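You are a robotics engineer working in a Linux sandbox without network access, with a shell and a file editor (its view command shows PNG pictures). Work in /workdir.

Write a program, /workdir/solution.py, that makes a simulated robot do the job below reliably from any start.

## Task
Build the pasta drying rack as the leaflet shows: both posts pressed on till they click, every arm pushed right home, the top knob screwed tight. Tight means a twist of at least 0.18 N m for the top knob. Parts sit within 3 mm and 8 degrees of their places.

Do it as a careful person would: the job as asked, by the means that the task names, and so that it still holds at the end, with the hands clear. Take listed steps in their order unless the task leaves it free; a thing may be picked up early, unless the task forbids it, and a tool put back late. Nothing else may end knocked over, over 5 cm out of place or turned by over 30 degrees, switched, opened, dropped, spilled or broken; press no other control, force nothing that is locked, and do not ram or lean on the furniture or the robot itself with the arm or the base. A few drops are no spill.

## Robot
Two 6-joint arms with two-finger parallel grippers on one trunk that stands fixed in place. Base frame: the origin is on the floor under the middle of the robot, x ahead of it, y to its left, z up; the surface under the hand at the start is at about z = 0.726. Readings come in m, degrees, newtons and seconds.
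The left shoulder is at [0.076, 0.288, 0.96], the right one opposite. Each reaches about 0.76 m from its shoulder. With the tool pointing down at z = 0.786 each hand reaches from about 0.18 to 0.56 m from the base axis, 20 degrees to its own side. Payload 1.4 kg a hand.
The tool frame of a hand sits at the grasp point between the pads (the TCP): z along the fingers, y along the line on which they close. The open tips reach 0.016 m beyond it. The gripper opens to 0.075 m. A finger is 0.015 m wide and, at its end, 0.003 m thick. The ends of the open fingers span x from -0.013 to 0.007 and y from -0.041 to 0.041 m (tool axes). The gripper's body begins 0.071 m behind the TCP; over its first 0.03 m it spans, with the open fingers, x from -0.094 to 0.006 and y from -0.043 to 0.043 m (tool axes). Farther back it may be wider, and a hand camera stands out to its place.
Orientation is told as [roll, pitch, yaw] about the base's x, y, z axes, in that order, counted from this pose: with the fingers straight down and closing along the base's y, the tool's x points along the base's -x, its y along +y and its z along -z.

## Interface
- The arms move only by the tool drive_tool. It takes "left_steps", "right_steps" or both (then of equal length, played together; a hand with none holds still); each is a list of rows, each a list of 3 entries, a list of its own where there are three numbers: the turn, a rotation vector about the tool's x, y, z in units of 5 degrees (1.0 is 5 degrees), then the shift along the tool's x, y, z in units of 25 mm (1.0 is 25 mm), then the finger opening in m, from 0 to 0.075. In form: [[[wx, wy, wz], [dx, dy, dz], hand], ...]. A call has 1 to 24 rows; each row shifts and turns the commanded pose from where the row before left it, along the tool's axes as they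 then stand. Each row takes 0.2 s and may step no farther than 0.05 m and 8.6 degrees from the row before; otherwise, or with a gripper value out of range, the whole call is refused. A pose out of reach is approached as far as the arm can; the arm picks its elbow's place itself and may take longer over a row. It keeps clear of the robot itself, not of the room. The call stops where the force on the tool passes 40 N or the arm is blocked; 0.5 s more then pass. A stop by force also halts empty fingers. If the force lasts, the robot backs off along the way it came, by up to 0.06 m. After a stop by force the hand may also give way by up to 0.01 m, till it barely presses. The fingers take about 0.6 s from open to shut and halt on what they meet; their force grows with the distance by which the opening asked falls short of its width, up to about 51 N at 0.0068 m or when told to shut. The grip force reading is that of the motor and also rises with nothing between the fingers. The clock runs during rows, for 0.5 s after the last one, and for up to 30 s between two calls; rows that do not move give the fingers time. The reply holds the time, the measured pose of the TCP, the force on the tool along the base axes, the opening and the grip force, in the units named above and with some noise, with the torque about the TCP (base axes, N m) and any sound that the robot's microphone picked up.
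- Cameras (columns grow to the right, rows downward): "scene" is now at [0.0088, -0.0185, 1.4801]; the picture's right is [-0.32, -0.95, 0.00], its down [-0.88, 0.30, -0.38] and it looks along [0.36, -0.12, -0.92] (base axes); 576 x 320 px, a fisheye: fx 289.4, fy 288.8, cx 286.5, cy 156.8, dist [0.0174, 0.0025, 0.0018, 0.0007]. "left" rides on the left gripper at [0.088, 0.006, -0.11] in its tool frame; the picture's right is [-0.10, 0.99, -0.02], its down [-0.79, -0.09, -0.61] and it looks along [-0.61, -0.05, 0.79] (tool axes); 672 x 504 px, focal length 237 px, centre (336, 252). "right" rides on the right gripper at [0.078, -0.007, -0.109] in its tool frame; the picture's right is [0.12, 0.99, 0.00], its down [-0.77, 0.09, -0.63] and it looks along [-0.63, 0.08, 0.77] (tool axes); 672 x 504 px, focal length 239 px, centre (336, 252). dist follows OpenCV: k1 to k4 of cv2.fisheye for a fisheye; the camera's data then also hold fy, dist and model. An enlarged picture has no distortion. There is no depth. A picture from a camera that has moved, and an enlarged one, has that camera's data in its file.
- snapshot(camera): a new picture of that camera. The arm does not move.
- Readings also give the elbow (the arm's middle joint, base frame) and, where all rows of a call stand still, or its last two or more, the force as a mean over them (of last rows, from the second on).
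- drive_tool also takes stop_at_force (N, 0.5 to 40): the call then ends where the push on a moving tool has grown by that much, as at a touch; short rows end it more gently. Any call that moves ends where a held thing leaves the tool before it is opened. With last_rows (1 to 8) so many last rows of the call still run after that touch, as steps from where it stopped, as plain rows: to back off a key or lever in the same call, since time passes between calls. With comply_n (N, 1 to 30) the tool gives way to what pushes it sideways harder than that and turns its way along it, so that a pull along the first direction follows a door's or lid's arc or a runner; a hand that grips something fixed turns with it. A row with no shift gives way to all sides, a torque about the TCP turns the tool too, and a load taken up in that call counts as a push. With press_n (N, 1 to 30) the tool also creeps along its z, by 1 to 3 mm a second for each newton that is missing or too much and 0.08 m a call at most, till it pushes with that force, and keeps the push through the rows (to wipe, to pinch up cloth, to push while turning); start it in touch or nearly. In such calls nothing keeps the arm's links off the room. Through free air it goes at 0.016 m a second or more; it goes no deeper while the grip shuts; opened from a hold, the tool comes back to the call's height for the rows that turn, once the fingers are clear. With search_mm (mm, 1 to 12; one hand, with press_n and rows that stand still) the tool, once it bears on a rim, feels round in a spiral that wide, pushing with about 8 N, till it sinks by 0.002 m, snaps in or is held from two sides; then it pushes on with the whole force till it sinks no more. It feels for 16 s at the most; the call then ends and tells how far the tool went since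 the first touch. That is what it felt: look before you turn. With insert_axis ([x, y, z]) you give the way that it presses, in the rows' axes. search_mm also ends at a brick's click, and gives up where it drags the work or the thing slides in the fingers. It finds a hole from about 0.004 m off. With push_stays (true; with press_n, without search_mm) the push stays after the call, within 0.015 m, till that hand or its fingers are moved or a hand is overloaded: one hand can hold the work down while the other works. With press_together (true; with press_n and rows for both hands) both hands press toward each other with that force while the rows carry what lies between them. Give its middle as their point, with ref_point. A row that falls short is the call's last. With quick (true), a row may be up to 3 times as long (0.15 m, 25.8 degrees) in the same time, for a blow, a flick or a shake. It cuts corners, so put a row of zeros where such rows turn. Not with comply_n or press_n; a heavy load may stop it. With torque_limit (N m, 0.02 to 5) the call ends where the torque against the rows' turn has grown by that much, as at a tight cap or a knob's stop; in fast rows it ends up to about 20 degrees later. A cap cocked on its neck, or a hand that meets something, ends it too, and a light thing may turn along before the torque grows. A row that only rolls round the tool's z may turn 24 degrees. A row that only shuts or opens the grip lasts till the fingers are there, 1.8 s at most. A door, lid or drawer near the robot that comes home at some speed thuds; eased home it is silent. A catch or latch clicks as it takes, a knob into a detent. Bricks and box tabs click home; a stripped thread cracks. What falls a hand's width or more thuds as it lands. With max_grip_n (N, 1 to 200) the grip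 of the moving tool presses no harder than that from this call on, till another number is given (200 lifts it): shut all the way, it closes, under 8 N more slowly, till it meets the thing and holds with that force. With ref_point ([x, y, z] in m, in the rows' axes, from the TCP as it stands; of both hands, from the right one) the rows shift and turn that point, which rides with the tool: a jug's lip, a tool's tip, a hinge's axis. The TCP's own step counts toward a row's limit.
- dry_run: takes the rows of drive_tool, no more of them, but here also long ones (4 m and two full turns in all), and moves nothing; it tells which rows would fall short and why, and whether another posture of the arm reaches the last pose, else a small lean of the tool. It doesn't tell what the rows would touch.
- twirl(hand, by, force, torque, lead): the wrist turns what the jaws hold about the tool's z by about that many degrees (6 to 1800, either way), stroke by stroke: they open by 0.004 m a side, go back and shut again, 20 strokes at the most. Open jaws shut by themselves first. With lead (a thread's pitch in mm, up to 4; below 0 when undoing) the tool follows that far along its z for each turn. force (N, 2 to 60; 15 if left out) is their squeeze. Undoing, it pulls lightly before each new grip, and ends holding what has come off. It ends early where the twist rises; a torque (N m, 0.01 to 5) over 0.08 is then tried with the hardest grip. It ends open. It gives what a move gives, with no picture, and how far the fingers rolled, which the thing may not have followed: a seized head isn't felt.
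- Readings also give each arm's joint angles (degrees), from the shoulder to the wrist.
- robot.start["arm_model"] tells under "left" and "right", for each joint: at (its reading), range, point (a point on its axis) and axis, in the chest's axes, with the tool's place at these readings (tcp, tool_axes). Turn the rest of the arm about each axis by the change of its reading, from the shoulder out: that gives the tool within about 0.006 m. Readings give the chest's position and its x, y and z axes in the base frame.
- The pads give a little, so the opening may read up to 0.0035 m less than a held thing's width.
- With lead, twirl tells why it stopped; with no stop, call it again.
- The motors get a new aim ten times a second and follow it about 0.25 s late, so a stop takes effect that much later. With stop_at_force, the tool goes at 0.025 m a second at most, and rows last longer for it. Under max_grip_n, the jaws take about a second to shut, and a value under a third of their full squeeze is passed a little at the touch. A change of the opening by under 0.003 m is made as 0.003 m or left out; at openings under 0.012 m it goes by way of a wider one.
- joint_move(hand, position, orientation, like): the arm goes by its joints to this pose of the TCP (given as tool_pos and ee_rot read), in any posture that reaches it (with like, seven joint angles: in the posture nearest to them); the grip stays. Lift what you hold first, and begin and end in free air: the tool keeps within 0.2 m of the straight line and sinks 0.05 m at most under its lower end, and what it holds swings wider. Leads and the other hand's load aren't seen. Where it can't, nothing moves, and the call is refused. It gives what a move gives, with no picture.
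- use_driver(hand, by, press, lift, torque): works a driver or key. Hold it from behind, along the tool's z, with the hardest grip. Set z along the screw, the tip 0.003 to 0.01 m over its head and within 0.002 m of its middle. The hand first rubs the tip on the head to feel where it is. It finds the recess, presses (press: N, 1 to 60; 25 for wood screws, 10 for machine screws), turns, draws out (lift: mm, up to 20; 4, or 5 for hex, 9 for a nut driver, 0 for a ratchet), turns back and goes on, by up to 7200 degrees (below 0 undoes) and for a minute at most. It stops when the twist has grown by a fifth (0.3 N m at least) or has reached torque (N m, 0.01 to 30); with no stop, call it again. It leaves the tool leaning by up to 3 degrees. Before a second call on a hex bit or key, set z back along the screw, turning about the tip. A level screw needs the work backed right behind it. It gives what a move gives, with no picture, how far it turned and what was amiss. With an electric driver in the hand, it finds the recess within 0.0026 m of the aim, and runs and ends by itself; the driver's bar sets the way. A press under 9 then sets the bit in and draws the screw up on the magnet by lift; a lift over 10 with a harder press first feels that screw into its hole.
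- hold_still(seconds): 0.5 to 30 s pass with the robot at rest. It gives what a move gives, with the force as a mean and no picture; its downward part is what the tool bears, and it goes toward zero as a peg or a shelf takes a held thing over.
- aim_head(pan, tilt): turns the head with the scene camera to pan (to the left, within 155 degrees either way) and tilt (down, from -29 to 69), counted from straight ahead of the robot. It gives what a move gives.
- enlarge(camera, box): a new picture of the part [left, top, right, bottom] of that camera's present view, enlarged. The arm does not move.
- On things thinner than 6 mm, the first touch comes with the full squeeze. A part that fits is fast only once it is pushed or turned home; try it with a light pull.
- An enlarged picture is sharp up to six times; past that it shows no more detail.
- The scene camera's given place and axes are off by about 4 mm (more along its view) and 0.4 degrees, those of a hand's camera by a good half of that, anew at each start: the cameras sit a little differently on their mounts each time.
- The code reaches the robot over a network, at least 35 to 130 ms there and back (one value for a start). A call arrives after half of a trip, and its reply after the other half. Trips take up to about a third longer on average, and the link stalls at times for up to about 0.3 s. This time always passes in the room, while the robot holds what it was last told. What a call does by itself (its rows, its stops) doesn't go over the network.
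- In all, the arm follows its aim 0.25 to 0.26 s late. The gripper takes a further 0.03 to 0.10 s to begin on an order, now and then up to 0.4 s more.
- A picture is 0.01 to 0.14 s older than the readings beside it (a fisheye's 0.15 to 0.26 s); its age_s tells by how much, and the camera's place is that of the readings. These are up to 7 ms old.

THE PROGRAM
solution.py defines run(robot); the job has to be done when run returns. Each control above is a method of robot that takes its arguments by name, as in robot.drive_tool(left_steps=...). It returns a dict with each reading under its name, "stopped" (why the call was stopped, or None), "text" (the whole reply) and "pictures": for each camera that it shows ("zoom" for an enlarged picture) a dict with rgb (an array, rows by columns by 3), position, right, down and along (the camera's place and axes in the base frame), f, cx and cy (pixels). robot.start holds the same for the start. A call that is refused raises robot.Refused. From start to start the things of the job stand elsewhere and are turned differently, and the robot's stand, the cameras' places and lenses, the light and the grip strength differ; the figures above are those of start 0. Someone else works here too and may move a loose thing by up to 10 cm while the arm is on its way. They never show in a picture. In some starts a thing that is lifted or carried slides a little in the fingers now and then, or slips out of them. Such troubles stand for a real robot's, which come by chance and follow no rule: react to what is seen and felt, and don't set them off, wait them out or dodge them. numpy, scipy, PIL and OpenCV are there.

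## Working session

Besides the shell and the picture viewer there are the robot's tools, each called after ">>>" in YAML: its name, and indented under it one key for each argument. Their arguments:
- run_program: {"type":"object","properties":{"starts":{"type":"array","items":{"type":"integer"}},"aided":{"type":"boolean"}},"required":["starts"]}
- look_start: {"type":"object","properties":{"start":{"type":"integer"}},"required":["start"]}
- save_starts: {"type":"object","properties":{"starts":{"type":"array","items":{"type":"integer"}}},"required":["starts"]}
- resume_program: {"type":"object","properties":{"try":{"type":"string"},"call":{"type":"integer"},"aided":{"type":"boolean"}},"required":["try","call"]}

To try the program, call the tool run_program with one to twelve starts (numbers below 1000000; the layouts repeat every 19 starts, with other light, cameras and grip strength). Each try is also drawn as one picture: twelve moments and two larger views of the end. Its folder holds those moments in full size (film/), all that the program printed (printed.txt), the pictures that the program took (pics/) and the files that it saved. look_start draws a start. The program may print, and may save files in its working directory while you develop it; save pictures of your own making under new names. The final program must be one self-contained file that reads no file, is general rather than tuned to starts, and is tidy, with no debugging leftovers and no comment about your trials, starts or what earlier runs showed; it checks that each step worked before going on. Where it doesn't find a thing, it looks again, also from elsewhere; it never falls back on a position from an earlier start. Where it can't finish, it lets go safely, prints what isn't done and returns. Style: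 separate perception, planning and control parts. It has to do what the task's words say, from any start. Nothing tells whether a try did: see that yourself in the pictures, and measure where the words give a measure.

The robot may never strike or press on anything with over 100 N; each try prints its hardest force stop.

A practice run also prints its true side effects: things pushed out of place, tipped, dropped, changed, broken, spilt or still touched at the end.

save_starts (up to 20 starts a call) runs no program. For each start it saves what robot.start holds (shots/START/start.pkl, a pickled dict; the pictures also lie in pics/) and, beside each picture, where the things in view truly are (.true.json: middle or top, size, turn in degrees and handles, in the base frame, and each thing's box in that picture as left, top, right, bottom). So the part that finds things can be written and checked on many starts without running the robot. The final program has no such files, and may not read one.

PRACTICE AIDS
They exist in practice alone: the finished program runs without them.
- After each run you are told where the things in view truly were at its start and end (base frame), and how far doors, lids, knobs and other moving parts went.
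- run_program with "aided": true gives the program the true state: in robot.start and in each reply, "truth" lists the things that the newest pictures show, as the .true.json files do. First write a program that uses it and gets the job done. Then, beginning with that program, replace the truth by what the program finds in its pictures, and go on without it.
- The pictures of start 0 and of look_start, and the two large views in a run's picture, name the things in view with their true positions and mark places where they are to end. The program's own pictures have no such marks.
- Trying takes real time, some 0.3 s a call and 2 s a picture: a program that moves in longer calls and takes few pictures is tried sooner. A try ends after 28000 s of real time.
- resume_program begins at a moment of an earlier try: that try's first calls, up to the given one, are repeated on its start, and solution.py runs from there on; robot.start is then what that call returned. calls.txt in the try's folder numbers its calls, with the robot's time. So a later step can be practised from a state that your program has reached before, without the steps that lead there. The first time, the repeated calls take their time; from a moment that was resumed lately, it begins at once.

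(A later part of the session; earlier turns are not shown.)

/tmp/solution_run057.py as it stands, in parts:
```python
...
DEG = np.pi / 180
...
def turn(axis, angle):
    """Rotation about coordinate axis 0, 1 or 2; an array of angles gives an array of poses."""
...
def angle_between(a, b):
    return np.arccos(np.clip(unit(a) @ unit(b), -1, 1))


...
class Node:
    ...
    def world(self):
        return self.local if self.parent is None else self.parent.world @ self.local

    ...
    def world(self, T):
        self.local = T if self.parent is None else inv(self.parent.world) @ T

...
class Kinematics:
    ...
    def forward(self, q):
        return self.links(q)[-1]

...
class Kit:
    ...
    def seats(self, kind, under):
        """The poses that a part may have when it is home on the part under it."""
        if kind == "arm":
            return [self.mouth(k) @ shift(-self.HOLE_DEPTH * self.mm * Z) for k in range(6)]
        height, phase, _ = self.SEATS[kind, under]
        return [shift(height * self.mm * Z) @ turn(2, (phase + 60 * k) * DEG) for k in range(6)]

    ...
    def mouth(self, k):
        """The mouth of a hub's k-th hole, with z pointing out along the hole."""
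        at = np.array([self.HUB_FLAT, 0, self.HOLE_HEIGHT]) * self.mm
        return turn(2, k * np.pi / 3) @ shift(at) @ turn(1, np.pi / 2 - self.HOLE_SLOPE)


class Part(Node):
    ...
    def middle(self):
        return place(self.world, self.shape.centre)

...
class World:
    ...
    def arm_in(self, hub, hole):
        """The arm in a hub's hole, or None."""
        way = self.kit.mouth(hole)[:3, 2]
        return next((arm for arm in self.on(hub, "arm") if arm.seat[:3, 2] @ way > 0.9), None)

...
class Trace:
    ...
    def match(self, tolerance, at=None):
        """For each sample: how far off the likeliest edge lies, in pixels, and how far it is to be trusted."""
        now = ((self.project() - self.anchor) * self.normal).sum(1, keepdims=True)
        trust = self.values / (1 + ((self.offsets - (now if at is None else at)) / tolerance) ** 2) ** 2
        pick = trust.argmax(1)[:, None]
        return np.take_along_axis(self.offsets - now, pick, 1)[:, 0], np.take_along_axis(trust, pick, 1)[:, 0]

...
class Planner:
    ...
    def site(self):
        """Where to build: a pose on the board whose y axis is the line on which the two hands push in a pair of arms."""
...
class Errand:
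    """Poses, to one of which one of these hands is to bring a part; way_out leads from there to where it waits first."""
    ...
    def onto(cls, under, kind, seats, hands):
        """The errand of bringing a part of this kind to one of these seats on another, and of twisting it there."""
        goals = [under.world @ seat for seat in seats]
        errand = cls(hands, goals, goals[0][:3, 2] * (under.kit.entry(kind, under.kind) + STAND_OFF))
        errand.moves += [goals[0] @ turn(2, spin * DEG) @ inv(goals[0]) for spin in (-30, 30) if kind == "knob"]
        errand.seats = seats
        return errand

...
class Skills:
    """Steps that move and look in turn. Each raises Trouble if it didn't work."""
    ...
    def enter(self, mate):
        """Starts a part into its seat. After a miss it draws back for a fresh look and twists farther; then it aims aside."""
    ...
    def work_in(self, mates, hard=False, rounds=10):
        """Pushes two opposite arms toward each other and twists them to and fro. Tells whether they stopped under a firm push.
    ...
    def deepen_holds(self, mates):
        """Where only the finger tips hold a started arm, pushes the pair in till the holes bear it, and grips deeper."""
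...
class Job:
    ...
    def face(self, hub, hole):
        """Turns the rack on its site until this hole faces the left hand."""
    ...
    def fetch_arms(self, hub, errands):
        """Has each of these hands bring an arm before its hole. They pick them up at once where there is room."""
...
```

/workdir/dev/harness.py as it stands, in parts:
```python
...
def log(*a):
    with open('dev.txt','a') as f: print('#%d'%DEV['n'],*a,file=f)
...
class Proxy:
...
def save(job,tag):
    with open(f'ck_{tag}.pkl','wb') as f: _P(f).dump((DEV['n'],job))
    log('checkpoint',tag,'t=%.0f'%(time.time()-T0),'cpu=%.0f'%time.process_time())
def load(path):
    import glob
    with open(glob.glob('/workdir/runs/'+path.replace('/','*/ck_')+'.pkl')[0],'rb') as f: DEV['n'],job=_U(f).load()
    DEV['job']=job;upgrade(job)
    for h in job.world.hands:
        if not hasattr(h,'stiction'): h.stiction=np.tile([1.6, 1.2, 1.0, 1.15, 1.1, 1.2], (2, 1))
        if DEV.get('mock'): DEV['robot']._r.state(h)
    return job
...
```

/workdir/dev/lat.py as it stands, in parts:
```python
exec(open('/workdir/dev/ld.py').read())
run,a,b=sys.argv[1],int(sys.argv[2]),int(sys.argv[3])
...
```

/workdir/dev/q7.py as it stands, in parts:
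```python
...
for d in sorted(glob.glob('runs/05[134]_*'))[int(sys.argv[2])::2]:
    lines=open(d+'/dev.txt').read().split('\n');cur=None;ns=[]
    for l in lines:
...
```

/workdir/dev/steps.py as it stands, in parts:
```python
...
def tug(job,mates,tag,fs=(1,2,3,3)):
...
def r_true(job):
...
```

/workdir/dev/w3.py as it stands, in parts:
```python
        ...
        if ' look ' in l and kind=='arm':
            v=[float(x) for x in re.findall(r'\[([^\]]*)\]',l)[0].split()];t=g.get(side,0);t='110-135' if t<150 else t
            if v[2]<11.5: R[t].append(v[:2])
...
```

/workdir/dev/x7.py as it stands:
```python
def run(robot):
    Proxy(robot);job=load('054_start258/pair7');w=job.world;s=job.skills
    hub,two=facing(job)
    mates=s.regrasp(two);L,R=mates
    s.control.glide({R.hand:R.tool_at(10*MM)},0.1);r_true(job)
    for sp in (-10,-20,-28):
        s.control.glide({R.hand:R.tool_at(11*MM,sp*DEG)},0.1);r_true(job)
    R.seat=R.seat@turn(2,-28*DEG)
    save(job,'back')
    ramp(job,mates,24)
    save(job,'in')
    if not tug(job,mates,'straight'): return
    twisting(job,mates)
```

```bash
cd /workdir; dev/lt 064
```

```text
#347 hold arm left 0.8 121.8 tilt 210 29 [0.362 0.024 0.924]
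#349 hold arm right 1.0 121.8 tilt 210 29 [0.331 -0.141 0.924]
#354 rack 0.92(648)/0.97(635)/0.95(955) [347.3 -58.4 756.3] lon0.6 arm0.4 arm0.9 arm0.7 arm0.4 hub0.1
#356 take arm (([0.9, 0. , 0.3, -0. , 0.1, -0. ]), 0.0103) (([0.2, -0.4, -0.7, 0.3, -0.1, -0.2]), 0.0103)
#358 R [83.7 93.7] roll [9, 30] z [0.924, 0.924] [0.349, -0.065, 0.918] 0
#360 R [83.7 92.8] roll [9, 20] z [0.924, 0.924] [0.349, -0.065, 0.918] 0
#362 R [84.7 93.6] roll [9, 11] z [0.924, 0.924] [0.349, -0.065, 0.918] 0
#364 R [84.7 92.6] roll [9, 5] z [0.924, 0.923] [0.349, -0.065, 0.918] 0
#364 checkpoint back t=100 cpu=1
#365 lean 2 True [0.2 0.6 -0.1 -0. -0.3 -0.1] [1.3 -0.5 9.1 -0.2 -0.4 0.1] [-3.55 1.83 0.06] [2.09 -3.33 0.47]
#366 R [84.7 92.6] roll [9, 4] z [0.924, 0.924] [0.349, -0.065, 0.918] 0
#367 lean 4 True [0.4 0.4 -0.5 -0.1 -0.3 -0.1] [1.6 -0. 8.8 0.1 -0.4 -0.4] [-5.44 5.19 -0.22] [2.56 -7.4 1.86]
#368 R [84.5 92.8] roll [9, 4] z [0.924, 0.924] [0.35, -0.065, 0.918] 0
#369 lean 6 True [0.3 0.2 -0.8 -0.1 -0.3 -0.1] [1.6 -0.1 8.8 0.1 -0.4 -0.3] [-5.28 7.05 0.07] [-0.09 -8. 0.25]
#370 R [83.5 92.8] roll [9, 4] z [0.924, 0.924] [0.35, -0.065, 0.918] 0
#371 lean 8 True [0.4 0.2 -0.9 -0.1 -0.3 -0. ] [1.6 0.1 8.8 0. -0.4 -0.1] [-4.37 8.02 0.26] [0.17 -8.04 -0.06]
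#372 R [83.5 92.8] roll [9, 4] z [0.924, 0.924] [0.35, -0.065, 0.918] 0
#373 lean 10 True [0.4 0. -1.2 -0.1 -0.3 -0.1] [1.6 0.4 8.9 0.1 -0.4 -0.1] [-3.96 10.33 -0.16] [-0.75 -11.18 0.3 ]
#374 R [83.5 92.8] roll [9, 4] z [0.924, 0.924] [0.35, -0.065, 0.918] 0
#375 lean 12 True [0. 0. -1.7 -0.1 -0.2 0.1] [1.5 0.7 8.8 0.1 -0.4 -0. ] [-4.29 11.83 -0.3 ] [-1.04 -11.99 0.14]
#376 R [84.5 91.8] roll [8, 4] z [0.924, 0.924] [0.35, -0.066, 0.918] 0
#377 lean 14 True [-0.3 -0.7 -2.7 -0.1 -0.1 -0.2] [1.3 1.1 7.2 -0.1 -0.3 0.3] [0.37 12.88 0.78] [0.72 -13.32 0.23]
#378 R [83.5 90.8] roll [9, 4] z [0.924, 0.924] [0.35, -0.066, 0.918] 0
#379 lean 16 True [-1. -0. -3.4 0.1 0.2 -0.2] [-1.4 0.6 3. -0.4 0.3 0.6] [-0.78 12.98 0.58] [0.65 -13.6 -0.61]
#380 R [84.7 85.3] roll [9, 5] z [0.924, 0.924] [0.349, -0.067, 0.918] 0
#381 lean 18 True [-0.5 -0.2 -3.5 -0. -0. -0. ] [-0.1 1.3 1.9 -0.2 0.1 0.3] [1.61 18.27 1.05] [1.24 -20.62 1.05]
#382 R [84.7 84.3] roll [8, 5] z [0.924, 0.924] [0.349, -0.067, 0.918] 0
#383 lean 20 True [-1. -0.9 -3.7 -0.1 0.1 -0.2] [-0.7 1.4 1.4 0.2 0.1 0.2] [3.24 19.42 1.6 ] [-0.05 -23.02 1.2 ]
#384 R [84.7 84.5] roll [8, 5] z [0.924, 0.924] [0.349, -0.067, 0.918] 0
#385 lean 22 True [-0.6 -0.6 -3.8 -0.1 0. -0.2] [-0.4 1.4 1.1 0.2 0.1 0.1] [0.45 20.88 0.66] [-3.61 -23.51 0.96]
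#386 R [84.7 84.5] roll [8, 5] z [0.924, 0.924] [0.349, -0.067, 0.918] 0
#387 lean 24 True [-0.8 -1.3 -4. -0.2 0.1 -0.3] [-0.4 1.2 0.9 0.1 0. 0.2] [-0.39 22.58 0.23] [-5.03 -24.56 0.66]
#388 R [83.7 84.5] roll [8, 5] z [0.924, 0.924] [0.349, -0.066, 0.918] 0
#389 lean 16.799999999999997 True [-0.8 0.1 -3.3 0.1 0. -0.2] [-1. 0.8 1.4 0. 0.1 0.3] [-2.01 16.43 -0.48] [-3.05 -16.28 -0.36]
#390 lean 8.399999999999999 True [-0.7 0.3 -2.4 0. 0.1 0.1] [-0.9 0.1 1.5 -0.1 0.2 0. ] [0.64 9.78 1.3 ] [-2.07 -8.41 0.46]
#391 lean 0 True [-1. 0.3 -1.7 0.1 0.1 0.1] [-1.2 0.1 1.7 -0. 0.2 0. ] [1.43 0.87 0.73] [1.67 -2.28 0.53]
#391 checkpoint in t=252 cpu=2
#392 TUG straight 1 [1.7 1.4] [-0.97 -1.36 0.69] [0.63 2.09 0.25]
#393 TUG straight 2 [2. 1.5] [1.71 -2.58 0.69] [3.98 1.43 0.64]
#394 TUG straight 3 [2.4 1.6] [1.93 -3.75 0.44] [5.88 1.83 1.08]
#395 TUG straight 3 [2.4 1.6] [1.46 -4.14 0.68] [5.77 1.75 0.77]
#396 TRUTH tugged [0.349, -0.066, 0.918] 0 @78 r83.7 y0.4 z6 a0 t8 e26 | @-100 r84.5 y1.6 z6 a2 t5 e23
#398 lean 0 True [-0.3 -0.7 -0.4 -0. -0.1 2.3] [-0.7 -0.2 1.6 0.1 0.2 2.3] [-6.59 0.8 0.34] [4.78 -3.28 0.2 ]
#398 torque [0.02 -0.16 -0.02] [0.09 0.05 0.03]
#399 R [83.7 84.5] roll [6, 5] z [0.924, 0.924] [0.349, -0.066, 0.918] 0
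#400 lean 0 True [-0.5 0.7 -0.9 -0.2 0. -2.1] [-1.5 0.8 1.4 -0.1 0.2 -2.5] [6.25 -0.22 1.06] [-4.82 1.11 0.11]
#400 torque [0.06 0.22 0.07] [0.05 -0.07 0.06]
#401 R [84.7 83.4] roll [8, 5] z [0.924, 0.924] [0.349, -0.066, 0.918] 0
#402 lean 0 True [-0.1 0.1 -0.2 -0.1 -0.1 -0.5] [-0.8 -0. 0.7 0.3 0.2 -0.8] [-6.75 0.35 0.26] [4.72 -2.75 -0.02]
#402 torque [0. -0.11 -0.03] [0.09 0.07 -0.02]
#403 R [84.7 83.5] roll [7, 5] z [0.924, 0.924] [0.349, -0.066, 0.918] 0
#404 TUG twist3 1 [1.3 1.3] [-4.58 -1.52 0.28] [-4.4 2.7 0.2]
#405 TUG twist3 2 [1.6 1.6] [-5.35 -3.4 0.01] [-4.01 4.45 0.13]
#406 TUG twist3 3 [1.6 1.7] [-2.25 -4.32 0.09] [0.98 4.64 0.25]
#407 TUG twist3 3 [1.6 1.9] [-2.32 -4.08 -0.07] [1.96 4.11 0.31]
#408 TRUTH tugged [0.348, -0.066, 0.918] 0 @78 r84.7 y-0.9 z6 a-1 t7 e25 | @-100 r84.3 y1.1 z6 a1 t5 e23
#410 lean 0 True [-0.1 -0. -0.5 0. -0.3 5.4] [-0.4 -0.7 2. 0.1 0.1 5.2] [-6.71 0.9 -0.03] [4.6 -3.11 0.52]
#410 torque [0.01 -0.19 -0.05] [0.09 0.04 0.03]
#411 R [84.9 83.5] roll [5, 7] z [0.924, 0.924] [0.348, -0.067, 0.918] 0
#412 lean 0 True [-1.6 1.6 -0.9 -0.2 0.3 -4.7] [-0.9 0.2 2. -0.4 -0.2 -5.1] [5.97 0.29 1.32] [-5.02 1.95 0.49]
#412 torque [0.02 0.22 0.04] [-0.13 -0.13 -0.01]
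#413 R [84.7 84.3] roll [9, 6] z [0.924, 0.924] [0.348, -0.065, 0.918] 0
#414 lean 0 True [-1.1 0.1 -0.3 0.1 0.1 -0.6] [-0.2 -1.8 1.5 0.1 0.1 -0.8] [-6.24 0.39 -0.12] [5.1 -1.97 0.28]
#414 torque [0.03 -0.12 0.1 ] [0.12 0.04 0.07]
#415 R [84.9 84.7] roll [7, 5] z [0.925, 0.924] [0.348, -0.066, 0.918] 0
#416 TUG twist6 1 [0.9 0.9] [0.24 -1.37 1.12] [-4.47 3.88 0.05]
#417 TUG twist6 2 [1.2 1.2] [0.81 -3.38 1.23] [-4.12 5.2 0.16]
#418 TUG twist6 3 [1. 1.5] [1.87 -3.91 1.89] [3.56 3.16 0.03]
#419 TUG twist6 3 [1. 1.7] [2.84 -4.18 1.88] [1.61 4.36 0. ]
#420 TRUTH tugged [0.348, -0.066, 0.918] 0 @78 r84.7 y2.1 z6 a1 t6 e25 | @-100 r84.5 y3.1 z5 a3 t5 e23
#422 lean 0 True [-0.5 -0.7 -1.2 0.2 -0.2 9.3] [-0.3 -0.8 2.6 0.3 -0.1 8.7] [-6.74 0.87 0.08] [4.08 -3.67 0.41]
#422 torque [0.1 -0.2 0.13] [0.26 0.09 0.18]
#423 R [84. 84.7] roll [8, 10] z [0.925, 0.924] [0.348, -0.067, 0.918] 0
#424 lean 0 True [-2.7 1.1 -1.6 -0.5 0.4 -9.1] [-1.3 0.5 2.5 -0.4 0. -9.2] [5.39 0.47 1.69] [-5.27 2.04 0.85]
#424 torque [0.04 0.2 -0.03] [-0.2 -0.12 -0.02]
#425 R [84.5 84.5] roll [11, 7] z [0.924, 0.924] [0.349, -0.066, 0.918] 0
#426 lean 0 True [-1.4 -1.5 -1.7 0.2 -0. -1. ] [-0.5 -0.4 3.2 0.4 0.1 -1. ] [-6.45 0.92 -0.42] [4.61 -3.69 1.05]
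#426 torque [0.01 -0.14 0.14] [0.35 0.07 0.22]
#427 R [84. 84.7] roll [6, 6] z [0.925, 0.924] [0.349, -0.068, 0.918] 0
#428 TUG twist10 1 [0.3 1.6] [5.17 -0.66 2.2 ] [-4.16 2.9 0.14]
#429 TUG twist10 2 [0.1 1.9] [5.84 -2.4 1.4 ] [-3.5 5.29 0.42]
#430 TUG twist10 3 [0.1 2. ] [5.48 -2.82 1.1 ] [-2.68 5.5 -0.13]
#431 TUG twist10 3 [0.3 2.1] [5.1 -3.32 0.66] [-0.15 4.24 -0.18]
#432 TRUTH tugged [0.348, -0.068, 0.918] 0 @78 r83.7 y1.9 z6 a1 t6 e24 | @-100 r84.5 y3.1 z6 a3 t6 e24
```

```bash
cd /workdir
cat src/c_parts.py | sed -n 1,140p; python - <<'EOF'
import json,glob
t=json.load(open(glob.glob('/workdir/shots/0/pics/*scene.true.json')[0]))
t=t['things'] if isinstance(t,dict) and 'things' in t else t
for x in t[:6]: print(x)
EOF
```

```text
def box(x, y, z):
    return np.array(list(itertools.product(x, y, z)), float) * MM


def prism(axis, centre, radius, span):
    """The corners of an eight-sided stand-in for a cylinder along a coordinate axis; lengths in mm."""
    spokes = turn(axis, (np.arange(8) + 0.5) * np.pi / 4)[:, :3, (axis + 1) % 3] * radius * 1.08
    return np.vstack([spokes + centre + np.eye(3)[axis] * end for end in span]) * MM


def beads(start, end, radius):
    """A row of overlapping balls, each as x, y, z and radius."""
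    count = 1 + int(np.ceil(norm(np.subtract(end, start)) / (1.2 * radius)))
    return np.c_[np.linspace(start, end, count), np.full(count, radius)]


def wreath(reach, z, radius, count):
    return np.c_[turn(2, (np.arange(count) + 0.5) * 2 * np.pi / count)[:, :3, 0] * reach + z * Z, np.full(count, radius)]


def place_balls(T, balls):
    return np.c_[place(T, balls[:, :3]), balls[:, 3]]


class Kit:
    """The rack's parts. Each stands on its origin with z up; sizes are in mm of a kit of scale 1."""

    COUNT = {"foot": 1, "long post": 1, "hub": 2, "arm": 12, "short post": 1, "knob": 1}
    HEIGHT = {"foot": 31.9, "long post": 180, "hub": 24.3, "arm": 140.6, "short post": 72.8, "knob": 27.7}
    HEX, HUB_FLAT, HOLE_HEIGHT, HOLE_SLOPE, HOLE_DEPTH = 7.5, 26.25, 14.2, 4 * DEG, 15.2
    # For a part on another: how high it sits, how it is turned, and how far it goes from the first touch.
    SEATS = {("long post", "foot"): (17.2, 0, 14.7), ("hub", "long post"): (142.5, 0, 37.5),
             ("short post", "long post"): (167.3, 0, 12.7), ("hub", "short post"): (37.3, 30, 23.6),
             ("knob", "short post"): (61.6, 0, 11.2)}
    MASS = {"foot": 0.19, "long post": 0.05, "hub": 0.035, "arm": 0.009, "short post": 0.015, "knob": 0.01}
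    BOARD, BOARD_THICK = (149.3, 385.7), 9

    def __init__(self, scale):
        self.resize(scale)

    def resize(self, scale):
        self.mm = scale * MM
        self.shapes = {kind: Shape(pale=kind not in ("foot", "hub")) for kind in self.COUNT}
        foot, post, hub, arm, stub, knob = self.shapes.values()
        six, flat = self.HEX, self.HUB_FLAT

        self._turned(foot, [(0.4, 75, 0), (11.1, 75, 0.3), (16, 67.85, 1)])
        self._turned(foot, [(16, 22.2, 0), (31.3, 20.6, 0.5), (31.9, 19.9, 0.5)], None, (False, True))
        foot.add_mark(shift(31.9 * self.mm * Z), six * self.mm, 0, 2.0)
        foot.balls = np.r_[wreath(66, 8.5, 9, 30), wreath(50, 8.5, 9, 18), wreath(32, 8.5, 9, 12), wreath(12, 22, 10, 8)]

        self._turned(post, [(0, six - 1.1, 0.5), (1.1, six, 0.5), (14.7, six, 0)], 0, (True, False))
        self._turned(post, [(14.7, 12, 0.5), (15.7, 13, 0.5), (141.3, 13, 0.5), (142.3, 12, 0.5)])
        self._turned(post, [(142.3, six, 0), (178.9, six, 0.5), (180, six - 1.1, 0.5)], 0, (False, True))
        post.balls = np.r_[beads(8 * Z, 8 * Z, 8.5), beads(25 * Z, 132 * Z, 13), beads(150 * Z, 172 * Z, 8.5)]

        self._turned(hub, [(0, flat - 0.8, 0.5), (0.8, flat, 0.5), (23.5, flat, 0.5), (24.3, flat - 0.8, 0.5)], 0)
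        for radius, phase in ((17.5, None), (20.75, None), (six, 0)):
            hub.add_mark(shift(24.3 * self.mm * Z), radius * self.mm, phase)
        hub.add_mark(turn(0, np.pi), six * self.mm, 0)
        for k, (radius, sunk, weight) in itertools.product(range(6), ((6.75, 0, 0.7), (5.7, 1.1, 1.5))):
            hub.add_mark(self.mouth(k) @ turn(1, self.HOLE_SLOPE) @ shift(-sunk * self.mm * Z), radius * self.mm, None, weight)
        hub.balls = np.r_[wreath(18, 12, 12.5, 6), beads(12 * Z, 12 * Z, 12.5)]

        self._turned(arm, [(0, 4.7, 0.3), (0.8, 5.5, 0.3), (139.8, 5.5, 0.3), (140.6, 4.7, 0.3)])
        arm.balls = beads(4 * Z, 136.6 * Z, 5.8)

        self._turned(stub, [(0, 12.2, 0.3), (0.8, 13, 0.3), (36.5, 13, 0.3), (37.3, 12.2, 0.3)])
        self._turned(stub, [(37.3, six, 0), (59.8, six, 0.5), (60.9, six - 1.1, 0.5)], np.pi / 6, (False, True))
        self._turned(stub, [(60.9, 3.4, 0), (72, 3.4, 0), (72.8, 2.7, 0)], None, (False, True))
        stub.add_mark(turn(0, np.pi), six * self.mm, 0)
        stub.balls = np.r_[beads(11 * Z, 26 * Z, 13), beads(44 * Z, 53 * Z, 8.5), beads(64 * Z, 68 * Z, 4)]

        self._turned(knob, [(0, 11.7, 0), (0.5, 12.15, 0), (5, 12.15, 0), (11, 14.9, 0), (20.9, 14.9, 0),
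                            (25.2, 11.05, 0), (27.7, 7.3, 0)])
        knob.balls = beads(15 * Z, 15 * Z, 15)

        board = self.shapes["board"] = Shape()
        (a, b), gaps = self.BOARD, (-1, 1)
        board.add_piece(box((-a, a), (-b, b), (-self.BOARD_THICK, 0)) * scale)
        for i in gaps:
            board.add_line(*(np.array([i * a, j * (b - 15), 0]) * self.mm for j in gaps), Z, Z, 1.0, 8 * MM)
            board.add_line(*(np.array([j * (a - 15), i * b, 0]) * self.mm for j in gaps), Z, Z, 1.0, 4 * MM)
        rails = [(x, i * y, 6.5, 8.7) for x in (24, -70.5) for i in gaps for y in np.linspace(144, 354, 36)]
        board.balls = np.vstack(rails + [(x, i * 49, 6, 7) for x in (76, 106) for i in gaps])
        for shape in self.shapes.values():
            shape.balls = shape.balls * self.mm

    def _turned(self, shape, profile, phase=None, ends=(True, True)):
        shape.add_turned([(z * self.mm, r * self.mm, weight) for z, r, weight in profile], phase, ends)

    def seats(self, kind, under):
        """The poses that a part may have when it is home on the part under it."""
        if kind == "arm":
            return [self.mouth(k) @ shift(-self.HOLE_DEPTH * self.mm * Z) for k in range(6)]
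        height, phase, _ = self.SEATS[kind, under]
        return [shift(height * self.mm * Z) @ turn(2, (phase + 60 * k) * DEG) for k in range(6)]

    def entry(self, kind, under):
        """How far a part goes along its axis from its first touch until it is home."""
        return self.mm * (self.HOLE_DEPTH if kind == "arm" else self.SEATS[kind, under][2])

    def mouth(self, k):
        """The mouth of a hub's k-th hole, with z pointing out along the hole."""
        at = np.array([self.HUB_FLAT, 0, self.HOLE_HEIGHT]) * self.mm
        return turn(2, k * np.pi / 3) @ shift(at) @ turn(1, np.pi / 2 - self.HOLE_SLOPE)


class Part(Node):
    """A part of the kit. Its parent is None while it lies loose, else the hand or the part that carries it."""

    def __init__(self, kind, kit, T):
        self.kind, self.kit, self.local, self.parent = kind, kit, T, None
        self.seat, self.home, self.clicked, self.gauged = None, False, False, False

    @property
    def shape(self):
        return self.kit.shapes[self.kind]

    @property
    def middle(self):
        return place(self.world, self.shape.centre)

    @property
    def corners(self):
        return place(self.world, self.shape.corners)

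    @property
    def balls(self):
        return place_balls(self.world, self.shape.balls)

    @property
    def offset(self):
        """How far it is from its seat on the part under it."""
        return gap(inv(self.seat) @ self.local)

    def twins(self):
        """The poses that it can't be told from: an arm may go in with either end."""
        if self.kind != "arm" or self.parent is not None:
            return [self.world]
{'name': 'rack foot', 'centre': [0.36, -0.001, 0.751], 'size': [0.148, 0.148, 0.031], 'yaw': -114.0, 'tilt': 0, 'foot_top_z': [0.735, 0.766], 'box': [213, 122, 266, 172]}
{'name': 'six-sided hub', 'centre': [0.606, -0.023, 0.743], 'size': [0.052, 0.06, 0.024], 'yaw': -156.0, 'tilt': 11, 'foot_top_z': [0.724, 0.762], 'box': [218, 70, 236, 87]}
{'name': 'drying arm', 'centre': [0.446, 0.141, 0.749], 'size': [0.139, 0.011, 0.011], 'yaw': 167.0, 'tilt': 0, 'foot_top_z': [0.743, 0.754], 'box': [182, 114, 189, 157]}
{'name': 'drying arm', 'centre': [0.455, 0.178, 0.749], 'size': [0.139, 0.011, 0.011], 'yaw': 167.0, 'tilt': 0, 'foot_top_z': [0.743, 0.754]}
{'name': 'drying arm', 'centre': [0.464, 0.216, 0.749], 'size': [0.139, 0.011, 0.011], 'yaw': 167.0, 'tilt': 0, 'foot_top_z': [0.743, 0.754], 'box': [158, 134, 164, 159]}
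{'name': 'drying arm', 'centre': [0.473, 0.254, 0.749], 'size': [0.139, 0.011, 0.011], 'yaw': 167.0, 'tilt': 0, 'foot_top_z': [0.743, 0.754], 'box': [147, 119, 153, 160]}
```

```bash
cd /workdir && cat dev/harness.py | head -90; ls runs/054_start258 | grep -v jpg; sed -n '278,298p' runs/054_start258/calls.txt | cut -c1-260; sed -n '/^class Style/,/^class Planner/p' src/g_planning.py
```

```text
class _P(pickle.Pickler):
    def persistent_id(s,o):
        if isinstance(o,Proxy): return 'robot'
        if isinstance(o,type) and globals().get(o.__name__) is o: return o.__name__
class _U(pickle.Unpickler):
    def persistent_load(s,p): return DEV.get('robot') if p=='robot' else globals()[p]
DEV={'n':0,'img':0};T0=time.time()
STD=('tool_pos','ee_rot','force','ft_torque','width','joint angles','elbow','chest','head pan','time_s','text','pictures','joints allow','truth','times; it has','stops so far','taken')
def log(*a):
    with open('dev.txt','a') as f: print('#%d'%DEV['n'],*a,file=f)
def say(*a): print('#%d'%DEV['n'],*a);log(*a)
class Proxy:
    def __init__(s,r): s._r=r;s.start=r.start;s.Refused=r.Refused;DEV['robot']=s
    def __getattr__(s,name):
        def f(**k):
            DEV['n']+=1;r=getattr(s._r,name)(**k)
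            x={a:b for a,b in r.items() if b is not None and not any(t in a for t in STD)}
            if name=='drive_tool' and DEV.get('job'):
                with open('jl.txt','a') as f:
                    for h in DEV['job'].world.hands:
                        if h.name+'_steps' in k: print(DEV['n'],h.side,int(h.held is not None),*h.kinematics.inverse(h.aim),*h.kinematics.inverse(read_pose(r,h.name)),*r.get(h.name+'_mean force',r[h.name+'_force']),*r[h.name+'_ft_torque'],*np.delete(r[h.name+'_joint angles'],2),*r['chest position'],*np.ravel(r['chest axes']),file=f)
            if x: (say if DEV.get('loud') else log)(name,str(x)[:500])
            return r
        return f
def save(job,tag):
    with open(f'ck_{tag}.pkl','wb') as f: _P(f).dump((DEV['n'],job))
    log('checkpoint',tag,'t=%.0f'%(time.time()-T0),'cpu=%.0f'%time.process_time())
def load(path):
    import glob
    with open(glob.glob('/workdir/runs/'+path.replace('/','*/ck_')+'.pkl')[0],'rb') as f: DEV['n'],job=_U(f).load()
    DEV['job']=job;upgrade(job)
    for h in job.world.hands:
        if not hasattr(h,'stiction'): h.stiction=np.tile([1.6, 1.2, 1.0, 1.15, 1.1, 1.2], (2, 1))
        if DEV.get('mock'): DEV['robot']._r.state(h)
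    return job
def show(fit,tag=''):
    for i,p in enumerate(fit.pictures): cv2.imwrite('f%04d_%03d_%s%d.jpg'%(DEV['n'],DEV['img'],tag,i),draw(fit,p),[1,92])
    if DEV.get('keep',1):
        for p in fit.pictures: p._levels={}
        with open('k%04d_%03d_%s.pkl'%(DEV['n'],DEV['img'],tag),'wb') as f: _P(f).dump((fit,DEV['job'].world))
    DEV['img']+=1
def mm(T): return (gap(T)/units(1,1)).round(1)
calls.txt
ck_cal.pkl
ck_end.pkl
ck_hub11.pkl
ck_hub3.pkl
ck_knob18.pkl
ck_long2.pkl
ck_pair13.pkl
ck_pair15.pkl
ck_pair17.pkl
ck_pair5.pkl
ck_pair7.pkl
ck_pair9.pkl
ck_shor10.pkl
ck_trouble525.pkl
ck_trouble560.pkl
dev.txt
film
film.png
jl.txt
k0064_000_.pkl
k0080_001_.pkl
k0084_002_.pkl
k0096_003_.pkl
k0102_004_.pkl
k0108_005_.pkl
k0116_006_.pkl
k0130_007_.pkl
k0135_008_.pkl
k0147_009_.pkl
k0151_010_.pkl
k0157_011_.pkl
k0163_012_.pkl
k0177_013_.pkl
k0184_014_.pkl
k0185_015_.pkl
k0201_016_.pkl
k0209_017_.pkl
k0214_018_.pkl
k0221_019_.pkl
k0223_020_.pkl
k0227_021_.pkl
k0230_022_.pkl
k0237_023_.pkl
k0259_024_.pkl
k0267_025_.pkl
k0276_026_.pkl
k0283_027_.pkl
k0284_028_.pkl
k0298_029_.pkl
k0303_030_.pkl
k0311_031_.pkl
k0313_032_.pkl
k0317_033_.pkl
k0321_034_.pkl
k0327_035_.pkl
k0343_036_.pkl
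k0351_037_.pkl
k0361_038_.pkl
k0368_039_.pkl
k0369_040_.pkl
k0383_041_.pkl
k0387_042_.pkl
k0391_043_.pkl
k0397_044_.pkl
k0401_045_.pkl
k0409_046_.pkl
k0411_047_.pkl
k0415_048_.pkl
k0419_049_.pkl
k0427_050_.pkl
k0447_051_.pkl
k0456_052_.pkl
k0473_053_.pkl
k0476_054_.pkl
k0488_055_.pkl
k0493_056_.pkl
k0500_057_.pkl
k0503_058_.pkl
k0510_059_.pkl
k0518_060_.pkl
k0524_061_.pkl
k0525_062_.pkl
k0546_063_.pkl
k0554_064_.pkl
k0559_065_.pkl
k0560_066_.pkl
k0598_067_.pkl
k0611_068_.pkl
k0617_069_.pkl
k0623_070_.pkl
k0628_071_.pkl
k0638_072_.pkl
k0644_073_.pkl
k0654_074_.pkl
k0661_075_.pkl
k0662_076_.pkl
k0678_077_.pkl
k0682_078_.pkl
k0685_079_.pkl
k0688_080_.pkl
k0695_081_.pkl
k0697_082_.pkl
k0701_083_.pkl
k0706_084_.pkl
k0709_085_.pkl
k0717_086_.pkl
k0737_087_.pkl
k0745_088_.pkl
k0755_089_.pkl
k0762_090_.pkl
k0763_091_.pkl
k0780_092_.pkl
k0787_093_.pkl
k0790_094_.pkl
k0796_095_.pkl
k0798_096_.pkl
k0805_097_.pkl
k0810_098_.pkl
k0816_099_.pkl
k0834_100_.pkl
k0842_101_.pkl
k0853_102_.pkl
k0860_103_.pkl
k0861_104_.pkl
k0878_105_.pkl
k0882_106_.pkl
k0889_107_.pkl
k0891_108_.pkl
k0896_109_.pkl
k0905_110_.pkl
k0909_111_.pkl
k0915_112_.pkl
k0935_113_.pkl
k0942_114_.pkl
k0952_115_.pkl
k0959_116_.pkl
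k0966_117_.pkl
k0966_118_.pkl
k0970_119_.pkl
k0980_120_.pkl
k0989_121_.pkl
k0998_122_.pkl
k1008_123_.pkl
k1018_124_.pkl
k1030_125_.pkl
k1040_126_.pkl
k1050_127_.pkl
k1060_128_.pkl
k1070_129_.pkl
k1081_130_.pkl
k1092_131_.pkl
k1102_132_.pkl
k1112_133_.pkl
k1121_134_.pkl
k1133_135_.pkl
k1143_136_.pkl
k1153_137_.pkl
k1164_138_.pkl
k1175_139_.pkl
k1186_140_.pkl
k1195_141_.pkl
k1204_142_.pkl
k1214_143_.pkl
k1214_144_.pkl
k1236_145_.pkl
pics
printed.txt
solution.py
278 513.3 s joint_move
279 516.5 s drive_tool
280 517.3 s joint_move
281 522.4 s drive_tool
282 523.2 s joint_move
283 523.4 s enlarge
284 523.7 s enlarge
285 526.4 s drive_tool
286 527.9 s drive_tool
287 530.3 s drive_tool
288 530.4 s enlarge
289 530.6 s enlarge
290 535.5 s drive_tool
291 536.4 s joint_move
292 536.5 s enlarge
293 542.3 s drive_tool
294 544.3 s drive_tool
295 545.2 s joint_move
296 545.3 s enlarge
297 545.5 s enlarge
298 545.6 s enlarge
class Style:
    """How a kind of part is best held. Heights run along its axis; a tilt of 180 degrees is straight from
    above, and less than that puts the hand's camera lower; depths tell how far the finger tips pass its axis."""

    def __init__(self, width, heights, tilts, best_tilts, depths):
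        self.width, self.heights, self.tilts, self.best_tilts, self.depths = width, heights, tilts, best_tilts, depths

    def cost(self, height, tilt, depth):
        slant = np.square(np.subtract.outer(self.best_tilts, tilt) / 30).min(0)
        return np.abs(height - self.heights[0]) / 30 + slant + 2 * (1 - depth / self.depths[0])

    def openings(self, kit):
        """How wide the fingers may stand as they come, and what that costs."""
        return [(min(Hand.OPEN, self.width * kit.mm + spare * MM), cost) for spare, cost in ((18, 0), (9, 1.5))]


CARRYING = {"foot": Style(43, (25,), range(130, 211, 10), [170], (6, 4)),
            "long post": Style(26, (75, 55, 95, 120), range(100, 261, 10), [120], (12, 8, 5)),
            "hub": Style(52.5, (14, 18), range(120, 231, 4), [140], (12, 8, 4, 0)),
            "arm": Style(11, (92, 104, 80, 68, 58), [*range(100, 136, 5), *range(220, 251, 5)], [135, 235], (8, 6, 4, 2)),
            "short post": Style(26, (22,), range(95, 261, 5), [130], (12, 8, 5)),
            "knob": Style(30, (18,), range(110, 221, 5), [143], (6,))}
MOVING = {kind: Style(style.width, style.heights + {"arm": (56, 44)}.get(kind, ()), range(30, 331, 10),
                      range(60, 301, 30), style.depths) for kind, style in CARRYING.items()}
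PRESSING = {"long post": Style(26, (130,), range(120, 171, 10), [150], (12,)),
            "hub": Style(52.5, (14,), range(100, 231, 10), [140], (12, 8, 5)),
            "arm": Style(11, (115,), [*range(110, 166, 5), *range(200, 251, 10)], [140, 200], (12, 8)),
            "short post": Style(26, (24,), range(120, 171, 10), [150], (12,)),
            "knob": CARRYING["knob"]}
```

```bash
cd /workdir && cat dev/ld.py; ls -d runs/*/jl.txt | wc -l; cat > dev/roll.py <<'EOF'
exec(open('/workdir/dev/ld.py').read())
import glob,re,sys,os
job=load('054_start258/pair7');kin={h.side:h.kinematics for h in job.world.hands}
rows=[]
for d in sorted(glob.glob('/workdir/runs/0[45][0-9]_*')):
    if not os.path.exists(d+'/jl.txt') or not (44<=int(d.split('/')[-1][:3])<=54): continue
    J={}
    for l in open(d+'/jl.txt'):
        v=l.split();J[int(v[0]),int(float(v[1]))]=(int(v[2]),np.array(v[9:15],float))
    L=[(int(m[1]),m[2]) for m in (re.match(r'#(\d+) (.*)',l.replace('np.float64','').replace('array','')) for l in open(d+'/dev.txt')) if m]
    pick={};count={1:0,-1:0};pend=[];seq=None
    for n,t in L:
        if t.startswith('hold arm'):
            s=1 if 'left' in t else -1;z=float(t.strip(' ]').split()[-1]);pend.append((s,z))
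        elif t.startswith('take'):
            for s,z in pend:
                if (n,s) in J: pick[s]=(kin[s].forward(J[n,s][1]),z);count[s]+=1
            pend=[]
        elif t.startswith('Trouble'): pend=[];count={1:5,-1:5}
        elif t.startswith('lean'):
            g=[np.array(x.split(),float) for x in re.findall(r'\[([^\]]*)\]',t)]
            if len(g)==4:
                if seq is None: seq=[]
                seq.append((n,float(t.split()[1]),g[0],g[1]))
        elif t.startswith('pair') and seq:
            for i,s in enumerate((1,-1)):
                if count[s]==1 and pick[s][1]<0.8 and (seq[0][0],s) in J:
                    T=kin[s].forward(J[seq[0][0],s][1]);up=T[:3,:3]@pick[s][0][:3,:3].T@Z
                    rows.append((d.split('/')[-1],seq[0][0],s,np.degrees(np.arctan2(up[0],up[2])),np.degrees(np.arccos(up[2])),[q[2+i][2] for q in seq],[q[1] for q in seq]))
            seq=None;count={1:0,-1:0}
import pickle;pickle.dump(rows,open('/tmp/rolls.pkl','wb'))
print(len(rows))
for s in (1,-1):
    r=np.array([x[3] for x in rows if x[2]==s]);print(s,np.histogram(r,np.arange(-60,61,10))[0],len(r))
EOF
python dev/roll.py
```

```text
import glob,sys,os
os.environ["OPENBLAS_NUM_THREADS"]="1"
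for f in sorted(glob.glob('/workdir/src/[a-z]_*.py'))+['/workdir/dev/base.py','/workdir/dev/harness.py','/workdir/dev/steps.py']: exec(compile(open(f).read(),f,'exec'))
102
573
1 [  0   0   0   0  97 116  44  29   0   0   0   0] 286
-1 [  0   0   0   0 128  88  38  33   0   0   0   0] 287
```

```bash
cd /workdir && python - <<'EOF'
import pickle,numpy as np
rows=pickle.load(open('/tmp/rolls.pkl','rb'))
for r in rows:
    if r[0]=='054_start258': print(r[1],r[2],'%.0f %.0f'%(r[3],r[4]),' '.join('%.1f'%h for h in r[5]))
print()
for s in (1,-1):
  for lo in range(-20,20,5):
    x=[r for r in rows if r[2]==s and lo<=r[3]<lo+5 and len(r[5])>6]
    if x:
        h1=np.array([r[5][1] for r in x]);he=np.array([r[5][-1] for r in x]);jump=np.array([-np.diff(r[5][1:]).min() for r in x])
        print(s,lo,len(x),'h@7.8N',np.percentile(h1,[5,25,50,75]).round(1),'end',np.percentile(he,[10,50,90]).round(1),'maxjump',np.percentile(jump,[10,50,90]).round(1))
EOF
```

```text
238 1 -14 14 8.7 8.6 9.1 5.9 5.5 3.6 3.2 1.4 1.7 0.8 1.6 0.9 1.5 0.5 1.4 1.4 1.2
238 -1 -8 10 10.4 10.4 8.8 8.3 6.3 5.4 3.2 2.2 -1.4 -1.2 -2.0 -2.0 -3.1 -2.5 -3.6 -4.0 -4.1
328 1 -14 14 8.8 8.5 6.2 3.7 1.9 1.2 1.7 0.5 1.1 0.9 1.4
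328 -1 -6 9 8.9 8.6 3.8 2.6 -2.2 -2.3 -3.0 -1.8 -2.5 -2.8 -3.1
428 1 -15 15 9.5 9.2 8.7 4.8 3.8 2.5 1.3 0.5 1.0 0.5 1.4 0.7 2.6 2.8 4.2
428 -1 -7 10 8.7 8.9 7.2 6.4 3.0 2.9 -1.7 -1.4 -2.3 -1.5 -2.6 -1.8 -3.3 -4.4 -4.7
817 1 -15 15 8.6 8.0 6.5 1.5 -0.3 -1.7 -1.1 -1.9 -0.8 -1.4 -0.6 -0.5 0.1
817 -1 -2 7 8.7 8.9 7.6 6.6 4.1 3.6 1.1 0.8 -0.9 -0.5 -1.0 -1.0 -1.2
916 1 -13 13 8.2 7.9 7.2 4.3 2.5 1.0 -0.4 -2.1 -1.3 -2.1 -1.1 -2.5 -1.5 -1.8 -0.7
916 -1 -1 8 9.6 9.7 8.3 6.3 3.7 2.3 0.6 1.4 0.8 1.1 0.7 1.4 1.0 0.7 0.8

1 -20 2 h@7.8N [8.7 8.8 9.  9.2] end [2.6 3.4 4.2] maxjump [2.9 3.7 4.4]
1 -15 94 h@7.8N [6.9 7.9 8.4 9. ] end [-3.3  0.6  4.4] maxjump [2.5 3.1 4. ]
1 -10 80 h@7.8N [7.4 8.3 9.1 9.6] end [-1.7  1.   3.4] maxjump [2.5 3.4 5.2]
1 -5 35 h@7.8N [7.4 8.5 9.2 9.6] end [-2.   0.8  3.8] maxjump [2.2 2.9 3.8]
1 0 16 h@7.8N [7.6 8.8 9.5 9.9] end [-1.2  2.2  4.5] maxjump [2.2 2.8 3.8]
1 5 27 h@7.8N [8.2 8.7 8.9 9.6] end [-2.7  0.5  3.5] maxjump [2.1 3.  4.1]
1 10 24 h@7.8N [7.5 8.  8.6 9.4] end [-2.1  2.1  5.3] maxjump [2.  2.7 3.3]
1 15 5 h@7.8N [7.4 8.  8.2 8.8] end [-1.   3.4  3.8] maxjump [1.5 1.6 2.2]
-1 -20 17 h@7.8N [7.2 8.2 8.9 9.5] end [-7.1 -3.4  1.3] maxjump [2.7 3.4 5.6]
-1 -15 111 h@7.8N [7.  7.9 8.5 9. ] end [-5.7 -2.7 -0.1] maxjump [2.6 3.4 5.3]
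-1 -10 76 h@7.8N [7.8 8.6 9.3 9.8] end [-5.  -2.   0.8] maxjump [2.4 3.4 4.9]
-1 -5 12 h@7.8N [6.9 8.  8.9 9.2] end [-3.2 -0.8  0.8] maxjump [2.  2.6 3.3]
-1 0 25 h@7.8N [ 7.8  8.8  9.8 10. ] end [-4.4 -0.4  3. ] maxjump [2.  2.5 3.5]
-1 5 10 h@7.8N [7.7 7.9 8.4 8.7] end [-12.7  -1.7   1.6] maxjump [ 2.4  2.8 14.9]
-1 10 33 h@7.8N [ 7.8  8.7  9.3 10. ] end [-2.3 -0.3  1.3] maxjump [2.  2.6 3.9]
```

```bash
cd /workdir && cat >> dev/steps.py <<'EOF'
def watch(job):
    l=Skills.lean
    def f(s,mates,*a,**k):
        d=l(s,mates,*a,**k)
        if len(mates)==2: log('tq',*[m.hand.torque.round(2) for m in mates],*[m.hand.width for m in mates]);r_true(job)
        return d
    Skills.lean=f
def next_pair(job):
    world=job.world;hub=max([p for p in world.rack if p.kind=='hub'],key=lambda p:p.middle[2])
    holes=[k for k in range(6) if not world.arm_in(hub,k)]
    first=min(holes, key=lambda k: angle_between((hub.world @ world.kit.mouth(k))[:3, 2], job.site[:3, 1]))
    job.face(hub,first)
    errands={h:Errand.onto(hub,"arm",[world.kit.seats("arm", "hub")[hole] @ turn(2, spin * DEG) for spin in (0, -10, 10)],[h]) for h,hole in zip(world.hands,(first,(first+3)%6))}
    mates=job.fetch_arms(hub,errands);r_true(job)
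    for m in mates: job.skills.enter(m);r_true(job)
    return mates
EOF
cat > dev/x8.py <<'EOF'
def run(robot):
    Proxy(robot);job=load('054_start258/pair7');w=job.world;s=job.skills
    mates=next_pair(job)
    save(job,'entered')
    log('overreach',[m.overreach for m in mates])
    watch(job)
    s.deepen_holds(mates)
    s.work_in(mates)
    tug(job,mates,'worked')
EOF
dev/mk dev/x8.py
```

```text
(no output)
```

>>> resume_program:
  try: "054_start258"
  call: 347
  aided: true

```text
start 258: the program ran to its end; ended at 763 s after 126 calls; force stops 0; side effects: rack arm2 is still touched; rack arm8 is still touched; picture: runs/065_start258/film.png
truly, at the start (base frame, m): rack foot middle [0.336, -0.074, 0.757], turned 144.0 degrees; six-sided hub middle [0.578, -0.024, 0.75], turned 126.0 degrees; drying arm middle [0.396, 0.072, 0.755], turned 171.0 degrees; drying arm middle [0.402, 0.112, 0.755], turned 171.0 degrees; drying arm middle [0.409, 0.152, 0.755], turned 171.0 degrees; drying arm middle [0.415, 0.192, 0.755], turned 171.0 degrees; drying arm middle [0.421, 0.233, 0.755], turned 171.0 degrees; drying arm middle [0.427, 0.273, 0.755], turned 171.0 degrees; six-sided hub middle [0.495, -0.377, 0.753], turned 27.0 degrees; drying arm middle [0.35, -0.235, 0.755], turned -9.0 degrees; drying arm middle [0.344, -0.275, 0.755], turned 171.0 degrees; drying arm middle [0.338, -0.315, 0.755], turned 171.0 degrees; drying arm middle [0.332, -0.356, 0.755], turned 171.0 degrees; drying arm middle [0.326, -0.396, 0.755], turned 171.0 degrees; drying arm middle [0.32, -0.436, 0.755], turned 171.0 degrees; long post middle [0.493, -0.1, 0.754], turned -9.0 degrees
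truly, at the end (base frame, m): rack foot middle [0.35, -0.065, 0.757], turned -101.0 degrees; six-sided hub middle [0.579, -0.024, 0.75], turned 125.0 degrees; drying arm middle [0.27, -0.091, 0.923], turned -162.0 degrees; drying arm middle [0.287, -0.009, 0.923], turned 138.0 degrees; drying arm middle [0.367, 0.018, 0.924], turned 78.0 degrees; drying arm middle [0.415, 0.192, 0.755], turned 171.0 degrees; drying arm middle [0.421, 0.233, 0.755], turned 171.0 degrees; drying arm middle [0.427, 0.273, 0.755], turned 171.0 degrees; six-sided hub middle [0.35, -0.065, 0.918], turned -162.0 degrees; drying arm middle [0.429, -0.036, 0.924], turned -159.0 degrees; drying arm middle [0.414, -0.119, 0.925], turned -40.0 degrees; drying arm middle [0.332, -0.147, 0.925], turned -102.0 degrees; drying arm middle [0.332, -0.356, 0.755], turned 171.0 degrees; drying arm middle [0.326, -0.396, 0.755], turned 171.0 degrees; drying arm middle [0.32, -0.436, 0.755], turned 171.0 degrees; long post middle [0.35, -0.065, 0.851], turned 17.0 degrees
```

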